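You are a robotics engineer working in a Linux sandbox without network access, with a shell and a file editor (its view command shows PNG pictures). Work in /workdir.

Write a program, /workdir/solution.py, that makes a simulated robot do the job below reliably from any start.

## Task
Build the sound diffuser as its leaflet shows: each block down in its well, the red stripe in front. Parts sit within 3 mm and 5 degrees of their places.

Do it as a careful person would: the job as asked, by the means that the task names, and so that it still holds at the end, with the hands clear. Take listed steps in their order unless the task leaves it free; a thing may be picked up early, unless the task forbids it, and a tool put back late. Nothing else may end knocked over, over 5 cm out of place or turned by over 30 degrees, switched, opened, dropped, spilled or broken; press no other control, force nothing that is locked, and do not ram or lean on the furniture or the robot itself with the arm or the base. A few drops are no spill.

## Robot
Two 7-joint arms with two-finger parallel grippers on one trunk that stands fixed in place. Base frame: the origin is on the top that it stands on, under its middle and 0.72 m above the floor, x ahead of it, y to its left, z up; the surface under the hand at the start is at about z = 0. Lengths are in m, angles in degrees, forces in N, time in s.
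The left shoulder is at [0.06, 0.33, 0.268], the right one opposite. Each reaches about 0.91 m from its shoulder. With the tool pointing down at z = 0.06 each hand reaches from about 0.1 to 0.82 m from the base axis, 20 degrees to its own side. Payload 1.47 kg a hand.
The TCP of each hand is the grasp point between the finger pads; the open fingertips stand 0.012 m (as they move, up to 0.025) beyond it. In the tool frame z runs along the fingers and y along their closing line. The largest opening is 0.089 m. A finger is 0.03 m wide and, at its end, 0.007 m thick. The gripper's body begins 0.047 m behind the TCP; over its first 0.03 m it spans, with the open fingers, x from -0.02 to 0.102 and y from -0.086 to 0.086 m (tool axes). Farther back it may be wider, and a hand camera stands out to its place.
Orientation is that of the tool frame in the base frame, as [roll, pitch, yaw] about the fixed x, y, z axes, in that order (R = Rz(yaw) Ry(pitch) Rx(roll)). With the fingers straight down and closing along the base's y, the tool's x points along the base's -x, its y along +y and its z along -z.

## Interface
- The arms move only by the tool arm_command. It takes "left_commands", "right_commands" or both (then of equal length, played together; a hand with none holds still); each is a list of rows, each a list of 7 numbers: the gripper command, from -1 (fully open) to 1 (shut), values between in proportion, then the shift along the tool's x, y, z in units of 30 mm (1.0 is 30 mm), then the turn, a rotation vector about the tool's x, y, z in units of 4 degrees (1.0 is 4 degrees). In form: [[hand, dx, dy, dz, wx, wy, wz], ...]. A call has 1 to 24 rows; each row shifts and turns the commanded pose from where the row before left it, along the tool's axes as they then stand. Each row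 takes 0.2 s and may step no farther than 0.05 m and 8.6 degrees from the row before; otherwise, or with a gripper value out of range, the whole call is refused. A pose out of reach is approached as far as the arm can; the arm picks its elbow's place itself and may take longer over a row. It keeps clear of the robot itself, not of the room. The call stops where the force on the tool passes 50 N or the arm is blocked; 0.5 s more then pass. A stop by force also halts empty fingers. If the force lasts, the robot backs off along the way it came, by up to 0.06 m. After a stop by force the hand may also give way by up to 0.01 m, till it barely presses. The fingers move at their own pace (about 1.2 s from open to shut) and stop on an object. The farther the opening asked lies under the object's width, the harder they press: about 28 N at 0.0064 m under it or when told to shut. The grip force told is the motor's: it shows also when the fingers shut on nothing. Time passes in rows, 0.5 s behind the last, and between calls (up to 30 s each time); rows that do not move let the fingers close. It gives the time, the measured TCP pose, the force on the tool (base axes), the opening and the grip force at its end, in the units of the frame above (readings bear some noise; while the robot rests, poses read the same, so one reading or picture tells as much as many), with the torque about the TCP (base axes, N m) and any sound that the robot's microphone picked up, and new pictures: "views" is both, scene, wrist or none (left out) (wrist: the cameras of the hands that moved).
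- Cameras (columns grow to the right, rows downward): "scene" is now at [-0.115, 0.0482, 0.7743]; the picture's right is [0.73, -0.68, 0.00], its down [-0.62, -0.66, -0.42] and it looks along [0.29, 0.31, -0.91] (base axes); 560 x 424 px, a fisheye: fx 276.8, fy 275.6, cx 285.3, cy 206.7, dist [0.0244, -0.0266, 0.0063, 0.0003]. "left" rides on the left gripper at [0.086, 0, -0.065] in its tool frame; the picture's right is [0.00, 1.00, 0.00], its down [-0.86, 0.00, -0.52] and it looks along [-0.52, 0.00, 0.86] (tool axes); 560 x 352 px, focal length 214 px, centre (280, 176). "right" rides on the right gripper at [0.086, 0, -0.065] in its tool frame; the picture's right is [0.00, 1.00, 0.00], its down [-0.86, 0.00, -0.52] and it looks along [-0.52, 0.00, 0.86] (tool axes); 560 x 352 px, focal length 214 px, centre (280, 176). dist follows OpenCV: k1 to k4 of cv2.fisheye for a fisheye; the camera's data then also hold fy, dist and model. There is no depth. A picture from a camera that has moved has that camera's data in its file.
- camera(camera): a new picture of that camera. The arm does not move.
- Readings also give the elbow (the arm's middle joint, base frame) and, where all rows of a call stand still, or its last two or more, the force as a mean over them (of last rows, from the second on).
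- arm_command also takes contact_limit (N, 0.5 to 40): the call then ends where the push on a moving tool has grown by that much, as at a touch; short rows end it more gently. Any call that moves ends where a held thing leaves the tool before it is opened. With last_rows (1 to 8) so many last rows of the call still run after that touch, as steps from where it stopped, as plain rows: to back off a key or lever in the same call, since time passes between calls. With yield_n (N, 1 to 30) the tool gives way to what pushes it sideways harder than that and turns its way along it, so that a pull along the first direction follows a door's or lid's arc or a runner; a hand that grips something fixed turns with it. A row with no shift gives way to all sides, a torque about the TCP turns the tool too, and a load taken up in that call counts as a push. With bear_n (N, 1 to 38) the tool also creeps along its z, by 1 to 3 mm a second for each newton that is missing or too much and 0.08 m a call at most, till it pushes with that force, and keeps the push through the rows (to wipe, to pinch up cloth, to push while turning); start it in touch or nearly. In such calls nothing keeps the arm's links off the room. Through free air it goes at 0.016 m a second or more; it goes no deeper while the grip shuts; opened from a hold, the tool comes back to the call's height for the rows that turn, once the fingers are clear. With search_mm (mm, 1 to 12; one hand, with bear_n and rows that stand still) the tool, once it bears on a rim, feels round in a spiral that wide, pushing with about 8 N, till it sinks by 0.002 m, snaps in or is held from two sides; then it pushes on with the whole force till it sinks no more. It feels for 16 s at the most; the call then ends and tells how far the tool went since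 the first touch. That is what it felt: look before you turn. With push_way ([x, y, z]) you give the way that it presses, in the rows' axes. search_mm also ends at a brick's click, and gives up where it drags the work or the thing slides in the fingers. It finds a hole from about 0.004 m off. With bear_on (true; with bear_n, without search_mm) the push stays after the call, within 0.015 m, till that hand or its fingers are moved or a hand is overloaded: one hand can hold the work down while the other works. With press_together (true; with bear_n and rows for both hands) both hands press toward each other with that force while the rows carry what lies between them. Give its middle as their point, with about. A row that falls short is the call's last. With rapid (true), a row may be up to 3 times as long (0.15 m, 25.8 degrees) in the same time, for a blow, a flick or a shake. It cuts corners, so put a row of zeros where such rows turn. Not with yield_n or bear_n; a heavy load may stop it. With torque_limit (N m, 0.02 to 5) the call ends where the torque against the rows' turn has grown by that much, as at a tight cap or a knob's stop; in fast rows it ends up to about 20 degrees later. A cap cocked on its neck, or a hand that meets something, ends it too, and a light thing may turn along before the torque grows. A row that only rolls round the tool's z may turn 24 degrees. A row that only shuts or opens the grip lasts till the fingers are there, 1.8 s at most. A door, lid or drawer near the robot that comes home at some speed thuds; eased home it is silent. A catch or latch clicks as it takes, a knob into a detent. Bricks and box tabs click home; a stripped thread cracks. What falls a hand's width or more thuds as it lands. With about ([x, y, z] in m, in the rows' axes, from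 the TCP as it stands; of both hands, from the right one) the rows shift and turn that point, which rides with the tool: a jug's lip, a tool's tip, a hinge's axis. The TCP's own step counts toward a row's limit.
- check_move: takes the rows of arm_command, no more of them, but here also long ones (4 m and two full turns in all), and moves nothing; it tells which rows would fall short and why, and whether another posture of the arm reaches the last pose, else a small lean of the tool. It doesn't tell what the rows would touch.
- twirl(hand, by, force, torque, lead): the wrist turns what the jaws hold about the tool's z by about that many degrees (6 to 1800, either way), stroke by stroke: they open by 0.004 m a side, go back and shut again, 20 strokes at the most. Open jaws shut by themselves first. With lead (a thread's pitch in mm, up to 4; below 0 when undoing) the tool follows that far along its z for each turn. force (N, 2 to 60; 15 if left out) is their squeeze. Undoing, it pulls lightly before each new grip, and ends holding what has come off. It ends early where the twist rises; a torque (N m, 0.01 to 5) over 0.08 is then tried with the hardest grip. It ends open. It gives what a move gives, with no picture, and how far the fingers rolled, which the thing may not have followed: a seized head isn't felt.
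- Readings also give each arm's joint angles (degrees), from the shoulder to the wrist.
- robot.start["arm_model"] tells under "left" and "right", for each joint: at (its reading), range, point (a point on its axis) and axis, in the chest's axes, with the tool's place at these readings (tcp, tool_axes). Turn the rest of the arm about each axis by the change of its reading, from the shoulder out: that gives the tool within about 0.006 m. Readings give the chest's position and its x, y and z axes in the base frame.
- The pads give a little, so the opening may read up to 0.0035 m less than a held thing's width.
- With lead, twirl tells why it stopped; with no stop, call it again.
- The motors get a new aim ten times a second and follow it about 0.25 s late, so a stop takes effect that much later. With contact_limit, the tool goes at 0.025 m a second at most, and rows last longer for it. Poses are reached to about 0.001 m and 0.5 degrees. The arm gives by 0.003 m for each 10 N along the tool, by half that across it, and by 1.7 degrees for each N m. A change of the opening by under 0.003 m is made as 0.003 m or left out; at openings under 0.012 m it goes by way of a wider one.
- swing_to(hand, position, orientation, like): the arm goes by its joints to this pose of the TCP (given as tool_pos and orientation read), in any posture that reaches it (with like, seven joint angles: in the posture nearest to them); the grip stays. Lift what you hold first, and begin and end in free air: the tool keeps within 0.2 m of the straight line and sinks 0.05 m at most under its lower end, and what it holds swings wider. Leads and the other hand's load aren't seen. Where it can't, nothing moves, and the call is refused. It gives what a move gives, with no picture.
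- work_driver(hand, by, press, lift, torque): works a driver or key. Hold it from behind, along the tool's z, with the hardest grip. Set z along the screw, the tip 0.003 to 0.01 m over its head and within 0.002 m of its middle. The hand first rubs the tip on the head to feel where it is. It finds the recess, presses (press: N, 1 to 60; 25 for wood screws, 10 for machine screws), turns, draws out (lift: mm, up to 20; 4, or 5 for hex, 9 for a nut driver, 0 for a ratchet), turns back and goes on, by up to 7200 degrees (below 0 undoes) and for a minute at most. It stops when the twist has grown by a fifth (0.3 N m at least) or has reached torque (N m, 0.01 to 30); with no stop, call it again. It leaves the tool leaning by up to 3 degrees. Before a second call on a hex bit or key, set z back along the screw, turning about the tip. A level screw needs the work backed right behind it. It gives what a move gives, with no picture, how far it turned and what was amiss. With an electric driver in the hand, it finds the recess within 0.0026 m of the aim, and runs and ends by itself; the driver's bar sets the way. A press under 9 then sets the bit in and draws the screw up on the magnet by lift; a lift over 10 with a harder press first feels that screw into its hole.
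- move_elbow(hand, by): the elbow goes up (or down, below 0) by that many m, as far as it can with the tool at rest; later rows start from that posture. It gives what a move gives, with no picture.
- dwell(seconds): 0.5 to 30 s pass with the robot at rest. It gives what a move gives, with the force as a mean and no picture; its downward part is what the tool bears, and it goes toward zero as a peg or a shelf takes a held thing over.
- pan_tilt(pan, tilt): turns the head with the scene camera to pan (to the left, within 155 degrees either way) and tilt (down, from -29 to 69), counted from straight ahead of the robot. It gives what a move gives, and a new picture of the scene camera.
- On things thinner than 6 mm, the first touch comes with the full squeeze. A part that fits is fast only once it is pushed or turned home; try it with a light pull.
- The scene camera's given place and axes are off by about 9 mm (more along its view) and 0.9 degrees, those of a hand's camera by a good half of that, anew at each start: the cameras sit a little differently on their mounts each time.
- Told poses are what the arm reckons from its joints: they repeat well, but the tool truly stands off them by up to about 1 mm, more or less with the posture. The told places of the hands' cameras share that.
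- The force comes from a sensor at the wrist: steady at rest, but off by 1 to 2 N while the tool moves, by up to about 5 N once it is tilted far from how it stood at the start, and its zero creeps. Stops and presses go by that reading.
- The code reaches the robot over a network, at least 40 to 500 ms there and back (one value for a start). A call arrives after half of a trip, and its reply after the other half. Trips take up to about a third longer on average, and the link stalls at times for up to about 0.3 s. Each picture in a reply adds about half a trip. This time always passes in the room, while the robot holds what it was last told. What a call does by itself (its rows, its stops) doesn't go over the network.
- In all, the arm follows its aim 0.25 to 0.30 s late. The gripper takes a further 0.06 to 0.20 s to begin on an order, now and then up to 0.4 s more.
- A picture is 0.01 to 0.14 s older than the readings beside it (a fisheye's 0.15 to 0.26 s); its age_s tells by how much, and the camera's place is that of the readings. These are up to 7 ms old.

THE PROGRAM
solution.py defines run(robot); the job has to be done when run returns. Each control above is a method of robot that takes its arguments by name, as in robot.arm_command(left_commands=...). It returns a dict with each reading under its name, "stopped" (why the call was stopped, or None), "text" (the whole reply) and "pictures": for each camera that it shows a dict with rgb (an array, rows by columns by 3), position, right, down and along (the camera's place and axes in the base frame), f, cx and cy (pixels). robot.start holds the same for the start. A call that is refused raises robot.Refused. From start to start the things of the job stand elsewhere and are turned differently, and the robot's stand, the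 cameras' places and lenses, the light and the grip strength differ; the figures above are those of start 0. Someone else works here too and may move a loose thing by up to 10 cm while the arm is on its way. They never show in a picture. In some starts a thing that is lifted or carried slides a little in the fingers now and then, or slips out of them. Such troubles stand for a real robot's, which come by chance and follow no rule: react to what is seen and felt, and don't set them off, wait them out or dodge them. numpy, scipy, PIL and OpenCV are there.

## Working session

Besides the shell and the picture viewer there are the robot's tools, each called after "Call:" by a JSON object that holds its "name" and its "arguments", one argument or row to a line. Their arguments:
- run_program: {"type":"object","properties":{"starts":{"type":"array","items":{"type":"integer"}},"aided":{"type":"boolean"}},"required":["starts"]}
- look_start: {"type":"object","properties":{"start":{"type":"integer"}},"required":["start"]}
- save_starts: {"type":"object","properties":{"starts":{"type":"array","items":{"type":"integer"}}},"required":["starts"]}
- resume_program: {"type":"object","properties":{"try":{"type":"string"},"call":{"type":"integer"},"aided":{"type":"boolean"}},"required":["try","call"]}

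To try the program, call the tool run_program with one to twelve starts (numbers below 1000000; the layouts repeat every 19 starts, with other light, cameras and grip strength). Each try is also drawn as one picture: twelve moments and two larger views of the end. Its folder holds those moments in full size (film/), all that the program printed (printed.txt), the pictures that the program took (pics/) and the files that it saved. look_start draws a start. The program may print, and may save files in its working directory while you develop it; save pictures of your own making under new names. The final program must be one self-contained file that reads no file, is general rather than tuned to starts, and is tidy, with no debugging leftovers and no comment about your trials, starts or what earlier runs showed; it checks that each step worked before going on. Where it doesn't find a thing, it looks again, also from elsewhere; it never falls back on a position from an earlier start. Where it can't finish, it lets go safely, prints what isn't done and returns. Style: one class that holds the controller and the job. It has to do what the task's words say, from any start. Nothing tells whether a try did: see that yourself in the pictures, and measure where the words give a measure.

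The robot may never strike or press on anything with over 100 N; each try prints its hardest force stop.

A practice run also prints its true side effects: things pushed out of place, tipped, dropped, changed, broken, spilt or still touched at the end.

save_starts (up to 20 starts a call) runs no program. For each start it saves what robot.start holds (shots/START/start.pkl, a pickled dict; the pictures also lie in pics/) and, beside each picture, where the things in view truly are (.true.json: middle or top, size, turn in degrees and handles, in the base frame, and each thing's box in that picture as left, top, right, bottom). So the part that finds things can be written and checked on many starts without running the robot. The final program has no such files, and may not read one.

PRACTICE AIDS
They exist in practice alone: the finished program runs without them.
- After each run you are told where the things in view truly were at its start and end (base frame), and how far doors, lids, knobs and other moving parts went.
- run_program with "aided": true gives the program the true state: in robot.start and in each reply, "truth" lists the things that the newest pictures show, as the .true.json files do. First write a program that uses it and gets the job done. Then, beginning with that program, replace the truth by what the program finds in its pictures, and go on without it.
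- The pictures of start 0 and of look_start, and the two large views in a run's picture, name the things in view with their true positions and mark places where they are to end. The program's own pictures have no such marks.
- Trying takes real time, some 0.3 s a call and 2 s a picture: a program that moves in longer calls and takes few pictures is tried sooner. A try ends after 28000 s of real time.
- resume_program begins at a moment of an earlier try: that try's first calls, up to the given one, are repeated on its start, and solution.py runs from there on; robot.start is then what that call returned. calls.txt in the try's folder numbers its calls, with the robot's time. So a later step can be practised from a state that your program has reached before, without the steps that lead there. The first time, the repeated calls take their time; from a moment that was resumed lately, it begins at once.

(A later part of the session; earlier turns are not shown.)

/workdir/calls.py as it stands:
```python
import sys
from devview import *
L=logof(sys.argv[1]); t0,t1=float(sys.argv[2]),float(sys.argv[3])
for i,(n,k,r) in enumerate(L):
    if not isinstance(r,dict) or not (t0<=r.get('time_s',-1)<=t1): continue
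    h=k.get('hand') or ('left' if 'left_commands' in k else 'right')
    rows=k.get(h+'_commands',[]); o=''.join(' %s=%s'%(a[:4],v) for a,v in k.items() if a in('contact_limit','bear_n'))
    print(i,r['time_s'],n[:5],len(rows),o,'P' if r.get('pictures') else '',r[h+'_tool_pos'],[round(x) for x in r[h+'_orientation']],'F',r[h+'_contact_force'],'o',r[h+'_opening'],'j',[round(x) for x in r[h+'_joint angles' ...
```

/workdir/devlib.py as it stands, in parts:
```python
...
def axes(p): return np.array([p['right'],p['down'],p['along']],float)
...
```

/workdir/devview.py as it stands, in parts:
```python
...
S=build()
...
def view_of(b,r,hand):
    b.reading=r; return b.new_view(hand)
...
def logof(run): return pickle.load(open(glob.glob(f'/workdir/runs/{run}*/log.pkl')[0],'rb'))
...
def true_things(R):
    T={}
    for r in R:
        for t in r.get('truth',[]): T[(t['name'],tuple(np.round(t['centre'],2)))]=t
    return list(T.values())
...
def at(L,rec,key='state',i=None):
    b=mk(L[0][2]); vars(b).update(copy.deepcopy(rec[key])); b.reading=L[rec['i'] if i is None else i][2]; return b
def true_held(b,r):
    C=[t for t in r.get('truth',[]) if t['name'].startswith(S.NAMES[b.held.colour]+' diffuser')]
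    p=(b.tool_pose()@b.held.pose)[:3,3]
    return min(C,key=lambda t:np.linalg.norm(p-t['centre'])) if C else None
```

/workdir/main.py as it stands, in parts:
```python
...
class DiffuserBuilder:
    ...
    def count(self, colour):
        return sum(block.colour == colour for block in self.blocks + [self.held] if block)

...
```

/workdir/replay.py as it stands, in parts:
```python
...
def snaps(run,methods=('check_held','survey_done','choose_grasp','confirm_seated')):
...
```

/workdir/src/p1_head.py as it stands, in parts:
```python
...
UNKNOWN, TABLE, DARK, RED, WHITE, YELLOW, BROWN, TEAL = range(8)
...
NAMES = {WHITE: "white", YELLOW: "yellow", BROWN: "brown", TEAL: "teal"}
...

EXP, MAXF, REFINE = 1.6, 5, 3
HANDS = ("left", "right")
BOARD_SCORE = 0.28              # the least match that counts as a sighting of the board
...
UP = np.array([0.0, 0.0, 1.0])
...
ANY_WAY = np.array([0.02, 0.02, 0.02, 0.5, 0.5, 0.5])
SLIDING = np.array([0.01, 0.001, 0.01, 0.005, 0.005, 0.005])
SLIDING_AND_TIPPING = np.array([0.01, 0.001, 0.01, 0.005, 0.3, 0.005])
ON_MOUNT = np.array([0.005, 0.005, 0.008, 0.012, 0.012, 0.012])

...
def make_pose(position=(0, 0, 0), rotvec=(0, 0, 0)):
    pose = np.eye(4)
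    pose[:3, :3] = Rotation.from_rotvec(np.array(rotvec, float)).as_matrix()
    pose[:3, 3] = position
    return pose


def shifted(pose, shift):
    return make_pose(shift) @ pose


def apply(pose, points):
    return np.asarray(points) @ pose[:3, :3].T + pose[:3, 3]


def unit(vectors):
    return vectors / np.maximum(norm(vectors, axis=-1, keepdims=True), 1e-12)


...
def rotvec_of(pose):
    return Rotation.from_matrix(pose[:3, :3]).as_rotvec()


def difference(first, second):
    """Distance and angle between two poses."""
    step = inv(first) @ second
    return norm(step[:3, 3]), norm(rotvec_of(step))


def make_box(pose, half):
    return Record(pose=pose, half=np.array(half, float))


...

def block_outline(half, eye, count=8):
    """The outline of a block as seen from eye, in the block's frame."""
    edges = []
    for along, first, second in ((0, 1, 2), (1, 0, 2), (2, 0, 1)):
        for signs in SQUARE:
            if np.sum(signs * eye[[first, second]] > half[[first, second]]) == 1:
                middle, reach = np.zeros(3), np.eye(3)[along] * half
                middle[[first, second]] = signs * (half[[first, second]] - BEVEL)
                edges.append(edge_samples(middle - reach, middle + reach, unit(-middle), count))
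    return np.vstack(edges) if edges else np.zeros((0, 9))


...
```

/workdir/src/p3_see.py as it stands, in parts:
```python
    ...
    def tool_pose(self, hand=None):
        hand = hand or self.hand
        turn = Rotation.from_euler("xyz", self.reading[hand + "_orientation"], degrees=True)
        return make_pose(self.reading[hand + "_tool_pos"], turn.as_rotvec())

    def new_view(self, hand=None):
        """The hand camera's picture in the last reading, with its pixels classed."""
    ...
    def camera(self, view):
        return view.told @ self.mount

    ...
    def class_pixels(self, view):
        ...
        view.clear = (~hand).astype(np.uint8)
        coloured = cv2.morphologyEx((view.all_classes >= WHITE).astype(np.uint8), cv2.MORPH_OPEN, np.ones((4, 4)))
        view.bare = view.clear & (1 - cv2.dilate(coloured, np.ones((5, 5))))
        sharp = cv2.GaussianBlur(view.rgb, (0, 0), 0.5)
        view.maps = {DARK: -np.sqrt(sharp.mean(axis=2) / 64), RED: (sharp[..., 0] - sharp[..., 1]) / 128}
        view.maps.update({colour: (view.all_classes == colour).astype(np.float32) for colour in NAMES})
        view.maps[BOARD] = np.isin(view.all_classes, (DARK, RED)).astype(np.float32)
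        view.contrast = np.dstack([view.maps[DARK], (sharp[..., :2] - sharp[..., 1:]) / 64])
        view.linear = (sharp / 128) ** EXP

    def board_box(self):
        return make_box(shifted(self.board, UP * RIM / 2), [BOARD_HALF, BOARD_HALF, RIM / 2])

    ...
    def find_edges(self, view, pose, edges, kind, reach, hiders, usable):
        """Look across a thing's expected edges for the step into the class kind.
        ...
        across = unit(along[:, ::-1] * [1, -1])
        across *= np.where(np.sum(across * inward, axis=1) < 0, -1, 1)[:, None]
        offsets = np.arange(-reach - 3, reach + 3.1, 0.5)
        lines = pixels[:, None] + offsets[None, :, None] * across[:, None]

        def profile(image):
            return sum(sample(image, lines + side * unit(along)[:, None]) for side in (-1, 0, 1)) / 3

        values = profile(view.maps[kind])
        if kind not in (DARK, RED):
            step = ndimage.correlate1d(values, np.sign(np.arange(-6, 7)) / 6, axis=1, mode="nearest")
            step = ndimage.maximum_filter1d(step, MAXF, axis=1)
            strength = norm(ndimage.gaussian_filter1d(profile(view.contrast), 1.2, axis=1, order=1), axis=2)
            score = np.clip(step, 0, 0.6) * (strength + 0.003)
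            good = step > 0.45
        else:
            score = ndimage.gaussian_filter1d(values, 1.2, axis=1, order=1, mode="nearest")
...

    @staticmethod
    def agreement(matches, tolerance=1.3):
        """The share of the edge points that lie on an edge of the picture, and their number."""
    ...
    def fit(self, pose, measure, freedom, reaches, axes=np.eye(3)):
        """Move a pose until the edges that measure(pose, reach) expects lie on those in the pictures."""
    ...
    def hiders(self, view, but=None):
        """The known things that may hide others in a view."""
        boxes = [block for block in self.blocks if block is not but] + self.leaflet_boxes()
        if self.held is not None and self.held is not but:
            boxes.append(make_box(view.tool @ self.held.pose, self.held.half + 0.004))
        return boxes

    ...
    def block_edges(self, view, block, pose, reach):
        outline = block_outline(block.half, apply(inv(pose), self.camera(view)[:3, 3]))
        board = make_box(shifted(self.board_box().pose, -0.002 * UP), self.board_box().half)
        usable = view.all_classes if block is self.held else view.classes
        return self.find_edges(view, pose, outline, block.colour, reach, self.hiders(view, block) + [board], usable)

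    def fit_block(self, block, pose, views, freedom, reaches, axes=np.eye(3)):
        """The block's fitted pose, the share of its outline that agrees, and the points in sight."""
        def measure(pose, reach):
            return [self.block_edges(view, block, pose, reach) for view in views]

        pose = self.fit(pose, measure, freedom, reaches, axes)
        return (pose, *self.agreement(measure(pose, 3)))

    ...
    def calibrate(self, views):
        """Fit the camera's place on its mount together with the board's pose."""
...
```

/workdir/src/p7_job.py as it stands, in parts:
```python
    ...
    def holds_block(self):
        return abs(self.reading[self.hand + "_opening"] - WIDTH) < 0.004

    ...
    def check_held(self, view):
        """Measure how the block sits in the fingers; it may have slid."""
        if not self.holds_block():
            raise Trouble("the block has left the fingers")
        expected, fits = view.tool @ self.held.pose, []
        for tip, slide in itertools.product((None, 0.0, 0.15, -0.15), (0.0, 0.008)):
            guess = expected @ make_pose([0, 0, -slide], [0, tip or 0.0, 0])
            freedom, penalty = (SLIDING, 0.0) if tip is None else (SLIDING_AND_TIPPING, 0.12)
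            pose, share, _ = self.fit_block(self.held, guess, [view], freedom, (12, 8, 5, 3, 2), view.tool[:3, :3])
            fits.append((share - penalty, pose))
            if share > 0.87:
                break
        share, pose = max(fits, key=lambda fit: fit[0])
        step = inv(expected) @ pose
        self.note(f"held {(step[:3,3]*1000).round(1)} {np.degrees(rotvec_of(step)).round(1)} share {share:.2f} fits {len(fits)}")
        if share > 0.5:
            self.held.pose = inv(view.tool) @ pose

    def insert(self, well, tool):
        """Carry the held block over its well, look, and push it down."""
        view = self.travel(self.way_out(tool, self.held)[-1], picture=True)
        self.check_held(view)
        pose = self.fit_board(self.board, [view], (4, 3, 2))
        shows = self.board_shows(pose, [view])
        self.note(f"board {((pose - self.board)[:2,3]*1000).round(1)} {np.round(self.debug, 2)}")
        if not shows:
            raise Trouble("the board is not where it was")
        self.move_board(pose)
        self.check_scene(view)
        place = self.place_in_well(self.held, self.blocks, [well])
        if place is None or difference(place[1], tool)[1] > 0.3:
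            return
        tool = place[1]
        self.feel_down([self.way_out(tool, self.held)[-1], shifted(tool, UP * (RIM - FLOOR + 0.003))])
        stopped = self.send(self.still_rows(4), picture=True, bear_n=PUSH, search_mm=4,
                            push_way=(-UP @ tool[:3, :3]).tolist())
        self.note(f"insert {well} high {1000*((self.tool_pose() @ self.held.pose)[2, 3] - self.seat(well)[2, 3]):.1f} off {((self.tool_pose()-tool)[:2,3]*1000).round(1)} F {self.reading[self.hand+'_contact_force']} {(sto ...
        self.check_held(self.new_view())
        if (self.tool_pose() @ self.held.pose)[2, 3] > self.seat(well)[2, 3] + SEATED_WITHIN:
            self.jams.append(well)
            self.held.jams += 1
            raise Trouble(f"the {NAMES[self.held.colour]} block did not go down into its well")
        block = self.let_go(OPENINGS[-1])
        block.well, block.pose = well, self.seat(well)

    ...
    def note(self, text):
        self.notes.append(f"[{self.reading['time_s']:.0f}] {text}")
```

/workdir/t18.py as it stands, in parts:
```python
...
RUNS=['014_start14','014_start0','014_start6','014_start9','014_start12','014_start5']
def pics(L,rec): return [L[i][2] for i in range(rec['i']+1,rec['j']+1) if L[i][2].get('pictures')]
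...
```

```bash
cd /workdir && python3 - <<'E'
def sub(f,a,b):
    s=open(f).read(); assert s.count(a)==1,(f,a,s.count(a)); open(f,'w').write(s.replace(a,b))
s=open('src/p3_see.py').read()
a=s.index('        values = profile(view.maps[kind])'); b=s.index('    @staticmethod\n    def agreement')
s=s[:a]+'''        def slope(image):
            return ndimage.gaussian_filter1d(profile(image), 1.2, axis=1, order=1, mode="nearest")

        def peaks(score):
            return np.clip(np.argmax(score, axis=1), 1, len(offsets) - 2)

        if kind in (DARK, RED):
            score = slope(view.maps[kind])
            good = score > (0.03 if kind == RED else 0.008)
        elif kind is None:
            score = norm(slope(view.contrast), axis=2)
            good = (score > THR) & (score == ndimage.maximum_filter1d(score, 5, axis=1))
        else:
            step = ndimage.correlate1d(profile(view.maps[kind]), np.sign(np.arange(-6, 7)) / 6, axis=1, mode="nearest")
            step = ndimage.maximum_filter1d(step, 5, axis=1)
            score = np.clip(step, 0, 0.6) * (norm(slope(view.contrast), axis=2) + 0.003)
            good = step > 0.45
        index = np.arange(len(points))
        best = peaks(score * np.exp(-0.5 * (offsets / reach) ** 2) * (np.abs(offsets) <= reach))
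        found = ndimage.maximum_filter1d(good, 3, axis=1)[index, best]
        score = norm(slope(view.light), axis=2)
        best = peaks(score * (np.abs(offsets - offsets[best, None]) <= 1.5))
        before, peak, after = (score[index, best + side] for side in (-1, 0, 1))
        fraction = np.clip((after - before) / np.maximum(2 * (2 * peak - before - after), 1e-9), -1, 1)
        return Record(points=points, gain=np.einsum("ni,nij->nj", across, slopes),
                      error=offsets[best] + 0.5 * fraction, found=found)

'''+s[b:]
open('src/p3_see.py','w').write(s)
sub('src/p3_see.py','        view.linear = (sharp / 128) ** EXP\n','        view.light = (sharp / 128) ** 1.6           # on this scale blur leaves an edge where it is\n')
sub('src/p1_head.py','EXP, MAXF, REFINE = 1.6, 5, 3\n','THR = 0.012\n')
sub('src/p1_head.py','''def block_outline(half, eye, count=8):
    """The outline of a block as seen from eye, in the block's frame."""''','''def block_outline(half, eye, count=8, inner=False):
    """The outline of a block as seen from eye, in the block's frame; with inner, all edges in sight."""''')
sub('src/p1_head.py','''> half[[first, second]]) == 1:''','''> half[[first, second]]) in (1, 1 + inner):''')
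sub('src/p3_see.py','''        outline = block_outline(block.half, apply(inv(pose), self.camera(view)[:3, 3]))
        board = make_box(shifted(self.board_box().pose, -0.002 * UP), self.board_box().half)
        usable = view.all_classes if block is self.held else view.classes
        return self.find_edges(view, pose, outline, block.colour, reach, self.hiders(view, block) + [board], usable)
''','''        """Matches for a block's outline; of the held one, whose faces may gleam, for all edges in any colour."""
        held = block is self.held
        edges = block_outline(block.half, apply(inv(pose), self.camera(view)[:3, 3]), inner=held)
        board = make_box(shifted(self.board_box().pose, -0.002 * UP), self.board_box().half)
        kind, usable = (None, view.all_classes) if held else (block.colour, view.classes)
        return self.find_edges(view, pose, edges, kind, reach, self.hiders(view, block) + [board], usable)
''')
sub('src/p1_head.py','''SLIDING = np.array([0.01, 0.001, 0.01, 0.005, 0.005, 0.005])
SLIDING_AND_TIPPING = np.array([0.01, 0.001, 0.01, 0.005, 0.3, 0.005])
''','''IN_HAND = np.array([0.001, 0.001, 0.003, 0.005, 0.02, 0.005])
''')
s=open('src/p7_job.py').read()
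a=s.index('        expected, fits = view.tool @ self.held.pose, []'); b=s.index('    def insert(self')
s=s[:a]+'''        expected, axes, fits = view.tool @ self.held.pose, view.tool[:3, :3], []
        pads, down = apply(view.tool, 0.01 * UP), unit(view.tool[2, 1] * axes[:, 1] - UP)
        for tip in (0.0, 0.08, -0.08, 0.16, -0.16, 0.28, -0.28):
            for slide in np.arange(-0.012, 0.027, 0.003):
                guess = make_pose(pads, tip * axes[:, 1]) @ shifted(expected, slide * down - pads)
                pose, share, _ = self.fit_block(self.held, guess, [view], IN_HAND, (5, 3, 2), axes)
                fits.append((share - 0.05 * (tip != 0) - 0.3 * abs(tip) - 4 * abs(slide), pose))
            share, pose = max(fits, key=lambda fit: fit[0])
            if share > 0.7:
                break
        step = inv(expected) @ pose
        self.note(f"held {(step[:3,3]*1000).round(1)} {np.degrees(rotvec_of(step)).round(1)} share {share:.2f} fits {len(fits)}")
        self.debug = share
        if share > 0.4:
            self.held.pose = inv(view.tool) @ pose

'''+s[b:]
open('src/p7_job.py','w').write(s)
E
cat > t19.py <<'E'
from t18 import *
import time
def go(run):
    L=logof(run); Z=snaps(run); sv=[r for r in Z if r['name']=='survey']
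    b=at(L,sv[0],'after'); V=[view_of(b,r,b.hand) for r in pics(L,sv[0])]; b.calibrate(V); mount=b.mount; E={}; bad=[]; t0=time.time(); n=0; seen={}
    for rec in Z:
        if rec['name']=='take' and rec['after']['held'] is not None: held=rec['after']['held'].pose.copy()
        if rec['name']=='check_held' and rec['state']['held'] is not None:
            b=at(L,rec); b.mount=mount; b.held.pose=held.copy(); t=true_held(b,b.reading); key=S.NAMES[b.held.colour][0]+('P' if L[rec['i']][1].get('bear_n') else '')
            if t is None or not b.holds_block() or len(E.get(key,[]))>=14: continue
            T=b.tool_pose(); d0=(np.array(t['centre'])-(T@held)[:3,3])@T[:3,:3]*1000
            if np.abs(d0).max()>30: continue
            v=b.new_view(); b.check_held(v); n+=1; P=T@b.held.pose
            d=(np.array(t['centre'])-P[:3,3])@T[:3,:3]*1000; tilt=np.degrees(np.arccos(abs(P[2,2])))-min(t['tilt'],180-t['tilt'])
            E.setdefault(key,[]).append([*d,tilt,b.debug])
            if np.abs(d).max()>2.2 or abs(tilt)>3.5: bad.append('%.0f %s was %s t%s left %s t%.0f sh %.2f'%(rec['t'],key,d0.round(0),t['tilt'],d.round(1),tilt,b.debug))
    print(run,'%.2fs'%((time.time()-t0)/n),' '.join('%s[%d] %s'%(k,len(e),np.median(e,0).round(1).tolist()) for k,e in E.items())); print('    ',len(bad),' | '.join(bad[:6]))
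S.THR=float(sys.argv[1])
for run in (RUNS if len(sys.argv)<3 else sys.argv[2:]): go(run)
E
python3 -c "import devview"; (python3 t19.py 0.012 014_start14 014_start0 014_start6 > tmp/o1 & python3 t19.py 0.012 014_start9 014_start12 014_start5 > tmp/o2; wait); cat tmp/o1 tmp/o2
```

```text
014_start14 0.15s w[4] [0.5, -0.6, -0.9, 0.6, 1.0] wP[4] [0.8, -0.5, -0.8, 0.5, 1.0] y[6] [0.4, -0.0, -0.9, 0.6, 1.0] yP[5] [0.5, -0.0, -0.5, 0.4, 1.0] b[4] [0.6, -0.3, -0.6, 0.3, 0.9] bP[4] [0.7, -0.4, -0.7, 0.5, 0.8] t[9] [0.3, 0.2, -0.7, 0.3, 0.8] tP[1] [0.1, -0.3, -0.7, 0.3, 0.9]
     1 503 bP was [ 1. -0.  0.] t0 left [-2.1 -0.4 -1.8] t4 sh 0.70
014_start0 0.21s w[5] [0.4, -0.3, -0.9, 0.4, 1.0] wP[4] [-0.2, 0.1, -1.0, 0.3, 1.0] y[11] [0.2, -0.2, -0.8, 0.5, 0.9] yP[8] [-0.1, -0.2, -1.0, 0.3, 0.9] t[4] [-0.2, 0.1, -0.9, 0.4, 0.9] b[9] [0.4, 0.3, -1.1, 0.2, 0.9] bP[4] [0.0, 0.2, -0.6, -0.5, 0.9] tP[2] [-1.1, -0.1, -2.1, -1.4, 0.8]
     6 459 y was [-1. -2. 22.] t9 left [-0.9 -0.8  5.7] t-8 sh 0.53 | 481 yP was [-4. -0. 20.] t19 left [ 0.7 -0.1 -2.4] t-8 sh 0.69 | 511 y was [-4. -0. 25.] t18 left [-4.  -0.5 37.3] t-13 sh 0.52 | 527 yP was [-2.  1. 23.] t14 left [ 0.6  1.5 -2.5] t-9 sh 0.52 | 557 y was [-3.  1. 23.] t15 left [-2.8  0.8 31.9] t-15 sh 0.48 | 1208 tP was [-3. -1. -2.] t3 left [-2.6 -0.2 -2.9] t-3 sh 0.80
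014_start6 0.16s w[14] [0.6, -0.0, -0.4, 0.6, 0.9] wP[8] [-1.0, -0.1, -0.1, -0.2, 0.9]
     2 404 w was [-3. -0.  4.] t2 left [-2.2 -0.8  1.4] t-1 sh 0.71 | 576 wP was [-3. -1.  5.] t5 left [-2.1 -0.8 -2. ] t-4 sh 0.73
014_start9 0.22s w[14] [-0.2, -0.2, -0.2, 0.6, 0.8] wP[14] [-1.7, -0.2, 0.4, 0.7, 0.8] y[9] [-0.0, -0.2, -0.3, 0.8, 0.9] yP[4] [0.1, -0.3, -0.5, 0.7, 0.9]
     9 448 wP was [-3.  0.  3.] t0 left [-3.  -0.2  1.7] t1 sh 0.83 | 581 wP was [-4. -0.  3.] t0 left [ -1.8  -0.3 -20. ] t7 sh 0.82 | 618 wP was [-3.  0.  3.] t0 left [-2.2  0.2  0.8] t0 sh 0.77 | 852 w was [-4. -0.  4.] t4 left [-2.8  0.1 -1.7] t-3 sh 0.76 | 860 wP was [-4. -0.  3.] t0 left [-2.6 -0.1 -1.8] t6 sh 0.83 | 1071 wP was [-3. -1.  3.] t0 left [ -6.3  -0.6 -19.9] t6 sh 0.84
014_start12 0.18s w[14] [0.7, -0.4, -0.9, 0.6, 0.9] wP[14] [-0.5, -0.4, -0.6, 0.4, 0.9] y[11] [0.9, -0.3, -0.8, 0.5, 0.9] yP[7] [0.6, -0.5, -1.0, 0.5, 0.9] b[4] [0.9, -0.3, -0.4, 0.4, 0.8] bP[3] [0.9, -0.2, -0.7, 0.2, 0.9]
     2 605 yP was [-1.  0.  3.] t0 left [ 0.8  0.4 -1.1] t5 sh 0.74 | 851 wP was [-2. -1.  3.] t6 left [-2.  -1.3 -1.8] t-6 sh 0.87
014_start5 0.21s w[14] [-0.0, -0.2, -1.0, 0.7, 0.9] wP[14] [-0.7, -0.0, -0.7, 0.7, 0.8] y[11] [0.2, -0.4, -0.4, 0.3, 0.9] yP[7] [0.4, -0.4, -0.7, 0.5, 0.8] b[4] [0.2, 0.3, -0.9, 0.5, 0.9] bP[3] [0.3, 0.4, -1.2, -2.1, 0.8]
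     9 470 w was [-3. -1.  5.] t2 left [ 0.9 -0.8 -1.4] t7 sh 0.65 | 489 wP was [-3. -1.  3.] t0 left [-2.6 -1.8  1.8] t0 sh 0.62 | 587 w was [-2. -0.  5.] t3 left [ 1.  -0.2 -2. ] t6 sh 0.63 | 600 wP was [-3. -1.  4.] t1 left [ 0.4 -0.7 -1.3] t9 sh 0.67 | 698 w was [-1.  1.  4.] t9 left [ 0.3  1.2 -1.9] t-4 sh 0.71 | 889 wP was [-3. -0.  1.] t0 left [-2.6 -0.1  0.5] t1 sh 0.70
```

```bash
cd /workdir && grep -B2 "(None)" runs/014_start0/notes.txt runs/014_start9/notes.txt | cut -c1-150; python3 - <<'E'
from devview import *
import re
for run in ('014_start0','014_start9'):
    t=float(re.search(r'\[(\d+)\] TROUBLE the arm did not get there \(None',open(f'runs/{run}/notes.txt').read()).group(1))
    import os; os.system(f'python3 calls.py {run} {t-9} {t+3}')
    L=logof(run); r=[r for n,k,r in L if abs(r.get('time_s',0)-t)<0.6][0]; print(r['text'][-700:])
E
```

```text
runs/014_start0/notes.txt-[988] insert (0, 2) high -1.8 off [-2.2 -1.1] F [3.0, -1.9, 8.9] 
runs/014_start0/notes.txt-[988] held [ 1.7 -0.1  2.1] [ 0. -0.  0.] share 0.50 fits 8
runs/014_start0/notes.txt:[994] TROUBLE the arm did not get there (None)
--
runs/014_start9/notes.txt-[293] insert (1, 0) high 0.6 off [-6.  -6.8] F [6.8, 9.2, 7.2] 
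runs/014_start9/notes.txt-[293] held [ 1.6 -0.2  0.6] [ 0.  0. -0.] share 0.79 fits 8
runs/014_start9/notes.txt:[299] TROUBLE the arm did not get there (None)
276 987.5 arm_c 4  bear=10.0 P [0.455, 0.2926, 0.0956] [180, 0, -6] F [3.0, -1.9, 8.9] o 0.0399 j [22, -1, -17, 143, -1, 38, 0] 
277 989.9 arm_c 1   [0.4552, 0.2927, 0.0955] [-180, 0, -6] F [0.3, 0.1, 0.2] o 0.05 j [22, -1, -17, 143, -1, 38, 0] 
278 994.3 arm_c 13  P [0.6556, 0.076, 0.1345] [-180, 1, 3] F [0.4, 0.3, 0.1] o 0.0639 j [29, 41, -9, 74, 6, 66, 22] 
279 995.7 arm_c 1   [0.6552, 0.0764, 0.1407] [-180, 1, 2] F [0.5, 0.0, -0.2] o 0.0639 j [29, 41, -9, 74, 6, 67, 22] 
280 997.0 swing 0   [0.6552, 0.0767, 0.1409] [-180, 1, 2] F [0.6, 0.2, -0.1] o 0.0639 j [23, 40, 0, 74, 0, 67, 26] 
75 293.3 arm_c 4  bear=10.0 P [0.5239, 0.3882, 0.0739] [-179, -1, 1] F [6.8, 9.2, 7.2] o 0.0399 j [-23, 13, 16, 130, -8, 37, 0] 
76 295.4 arm_c 1   [0.5239, 0.3884, 0.0739] [-179, -1, 1] F [0.2, 0.2, 0.1] o 0.0502 j [-23, 13, 16, 130, -8, 37, 0] 
77 298.9 arm_c 11  P [0.6214, 0.5419, 0.129] [180, 1, 9] F [-0.1, 0.3, 0.2] o 0.0638 j [-29, 32, 10, 90, -6, 60, -8] 
78 300.1 arm_c 1   [0.6217, 0.5418, 0.1368] [180, 1, 9] F [-0.1, 0.3, 0.0] o 0.0638 j [-29, 31, 10, 90, -6, 61, -8] 
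79 301.4 swing 0   [0.6215, 0.5416, 0.1366] [180, 1, 9] F [0.0, 0.0, 0.2] o 0.0638 j [-22, 31, 1, 90, 0, 60, -12] 
-0.04, 0.06, 0.0]
left_opening: 0.0639
left_grasp_force: 0.1
left_joint angles: [28.9, 41.1, -8.6, 73.9, 6.3, 66.2, 22.3]
left_elbow: [0.2669, 0.2251, 0.4549]
right_tool_pos: [0.3326, -0.5166, 0.3608]
right_orientation: [-179.9, -0.1, 99.0]
right_contact_force: [-0.1, -0.6, 0.5]
right_mean force: [-0.25, -0.44, 0.44]
right_torque: [0.09, -0.01, 0.01]
right_opening: 0.0887
right_grasp_force: 0.0
right_joint angles: [2.3, -32.4, -26.0, 121.1, -13.6, 88.8, -118.7]
right_elbow: [-0.0559, -0.358, 0.5408]
left joints allow a turn about the tool's z of: [220.0, -170.0]
chest position: [-0.0, 0.0001, 0.2678]
chest axes: [[1.0, 0.0, 0.0], [0.0, 1.0, 0.0], [0.0, 0.0, 1.0]]
head pan, tilt: [46.9, 65.1]
: [-0.04, 0.0, 0.0]
left_opening: 0.0638
left_grasp_force: 0.0
left_joint angles: [-28.7, 31.6, 10.0, 90.4, -6.0, 59.6, -8.4]
left_elbow: [0.238, 0.4171, 0.4911]
right_tool_pos: [0.3322, -0.5162, 0.359]
right_orientation: [179.9, -0.2, 100.8]
right_contact_force: [0.9, -0.1, 0.5]
right_mean force: [0.93, -0.04, 0.29]
right_torque: [0.02, 0.13, 0.0]
right_opening: 0.0889
right_grasp_force: 0.1
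right_joint angles: [0.6, -32.3, -25.0, 121.7, -12.8, 88.2, -121.3]
right_elbow: [-0.0561, -0.3532, 0.541]
left joints allow a turn about the tool's z of: [190.0, -200.0]
chest position: [0.0002, 0.0001, 0.2679]
chest axes: [[1.0, 0.0, 0.0], [0.0, 1.0, 0.0], [0.0, 0.0, 1.0]]
head pan, tilt: [17.2, 66.2]
```

```bash
cd /workdir && cat > t20.py <<'E'
from devview import *
from scipy.spatial.transform import Rotation as Rot
def pose(r,h): return S.make_pose(r[h+'_tool_pos'],Rot.from_euler('xyz',r[h+'_orientation'],degrees=True).as_rotvec())
D={}
for run in sys.argv[1:]:
    L=logof(run); last=L[0][2]; prev=''
    for n,k,r in L[1:]:
        if not isinstance(r,dict) or 'left_tool_pos' not in r: continue
        if n=='arm_command':
            h='left' if 'left_commands' in k else 'right'; P=pose(last,h)
            for row in k[h+'_commands']: P=P@S.make_pose(np.array(row[1:4])*.03,np.radians(np.array(row[4:])*4))
            kind='bear' if k.get('bear_n') else 'feel' if k.get('contact_limit') else 'grip' if len(k[h+'_commands'])==1 and not np.any(k[h+'_commands'][0][1:]) else 'pic' if r.get('pictures') else 'move'
            if not r['stopped']:
                Q=pose(r,h); D.setdefault((prev,kind),[]).append([*((Q-P)[:3,3]*1000),np.degrees(S.difference(P,Q)[1]),r['time_s']-last['time_s']])
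            prev=kind if kind!='grip' else prev.split('+')[0]+'+grip'
        last=r
for k,v in D.items():
    v=np.array(v)
    if len(v)>5: print(k,len(v),'mean',v.mean(0).round(1),'std',v.std(0).round(1),'max',np.abs(v).max(0).round(1))
E
python3 t20.py 014_start14 014_start0 014_start12 014_start5
```

```text
('move', 'move') 13 mean [-0.1  0.   0.   0.1  1.3] std [0.2 0.2 0.4 0.1 1.3] max [0.4 0.5 1.2 0.4 5.8]
('move', 'pic') 177 mean [ 0.2 -0.1  0.   0.3  2.8] std [0.5 0.5 0.6 0.1 1.1] max [1.4 1.4 2.2 0.6 5.8]
('pic', 'pic') 220 mean [-0.1  0.  -0.1  0.3  3.9] std [0.7 0.4 0.7 0.1 1.3] max [ 2.1  1.2  2.   0.7 12.6]
('pic', 'move') 29 mean [-0.  -0.  -0.   0.2  4. ] std [0.4 0.4 0.6 0.2 2.8] max [1.3 0.9 1.4 0.5 8.8]
('pic', 'feel') 231 mean [-0.1  0.1 -0.   0.3  4.6] std [0.4 0.4 0.4 0.1 0.7] max [1.2 1.5 1.1 0.6 7.3]
('feel', 'grip') 153 mean [ 0.  -0.   0.1  0.1  1.9] std [0.3 0.2 0.4 0.1 0.3] max [0.8 1.2 1.5 0.6 2.6]
('feel+grip', 'move') 126 mean [-0.3  0.  -0.2  0.1  1.5] std [0.5 0.4 0.5 0.1 0.7] max [1.4 1.5 1.7 0.5 6.6]
('feel', 'bear') 43 mean [ -1.8  -1.6 -15.6   1.   18. ] std [2.3 3.  2.  0.6 1.2] max [ 7.2 10.8 17.8  2.5 18.6]
('bear', 'grip') 87 mean [-0.1  0.  -0.1  0.1  1.8] std [0.3 0.2 0.2 0.1 0.3] max [1.9 1.2 1.9 0.2 2.8]
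('bear+grip', 'pic') 77 mean [-0.3 -0.5 -1.7  0.4  4.3] std [1.5 1.4 2.3 0.2 0.9] max [5.4 5.7 9.4 1.2 7. ]
('bear', 'move') 9 mean [-1.1  0.4 -1.8  0.4  1.6] std [2.2 0.4 2.7 0.6 0.2] max [6.7 1.  7.9 2.  2. ]
('feel+grip', 'pic') 20 mean [-0.1 -0.1 -0.1  0.3  4.9] std [0.6 0.5 0.7 0.1 1.4] max [1.4 1.4 1.2 0.6 8.6]
('bear+grip', 'move') 10 mean [-0.7 -0.6 -1.6  0.4  6.2] std [1.2 1.8 1.4 0.3 0.3] max [4.  4.1 4.6 1.1 6.8]
```

```bash
cd /workdir && cat > t21.py <<'E'
from devview import *
for run in sys.argv[1:]:
    L=logof(run)
    for i,(n,k,r) in enumerate(L):
        if isinstance(r,dict) and 'left the tool' in (r.get('stopped') or ''):
            h='left' if 'left_commands' in k else 'right'
            j=max(j for j in range(i) if L[j][2].get('pictures')); before=true_things([L[q][2] for q in range(max(0,j-12),j+1) if L[q][2].get('pictures')])
            after=true_things([L[q][2] for q in range(i+1,min(len(L),i+10)) if L[q][2].get('pictures')])
            new=[t for t in after if 'block' in t['name'] and not any(np.linalg.norm(np.subtract(t['centre'],u['centre']))<.006 and t['name']==u['name'] for u in before)]
            print(run[4:],r['time_s'],'rows',len(k[h+'_commands']),r['stopped'][11:17],'o',r[h+'_opening'],r[h+'_tool_pos'],[(t['name'][0],t['centre'],t['tilt']) for t in new][:2], [l for l in r['text'].split('\n') if 'sound' in l or 'thud' in l])
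E
python3 t21.py 014_start0 014_start9 014_start12 014_start5
```

```text
start0 287.8 rows 3 row 3  o 0.0257 [0.4832, 0.1962, 0.1649] [('y', [0.431, 0.192, 0.02], 90)] []
start0 688.9 rows 15 row 13 o 0.0196 [0.557, 0.1452, 0.1855] [] ['heard: thud']
start0 781.6 rows 3 row 3  o 0.0032 [0.5572, 0.1446, 0.187] [('b', [0.543, 0.201, 0.02], 90)] []
start9 702.7 rows 15 row 9  o 0.0076 [0.5886, 0.4439, 0.3097] [('w', [0.716, 1.141, -0.7], 0)] []
start12 431.8 rows 13 row 4  o 0.0079 [0.3448, -0.324, 0.165] [('y', [0.321, -0.275, 0.026], 0)] ['heard: thud']
start12 901.7 rows 2 row 2  o 0.0155 [0.3623, -0.4359, 0.16] [('w', [0.361, -0.426, 0.053], 1)] []
start12 977.7 rows 2 row 2  o 0.0172 [0.3594, -0.4278, 0.1596] [('w', [0.381, -0.423, 0.053], 0)] []
start12 1285.6 rows 3 row 3  o 0.0221 [0.3406, -0.6795, 0.2006] [('b', [0.418, -0.648, 0.02], 90)] []
start5 396.0 rows 3 row 3  o 0.0229 [0.4956, 0.629, 0.1909] [('b', [0.46, 0.587, 0.02], 90)] []
start5 433.9 rows 3 row 3  o 0.0257 [0.4489, 0.4056, 0.1642] [] []
start5 550.9 rows 8 row 2  o 0.0025 [0.5376, 0.1685, 0.1534] [('w', [0.551, 0.124, 0.015], 0)] ['heard: thud']
```

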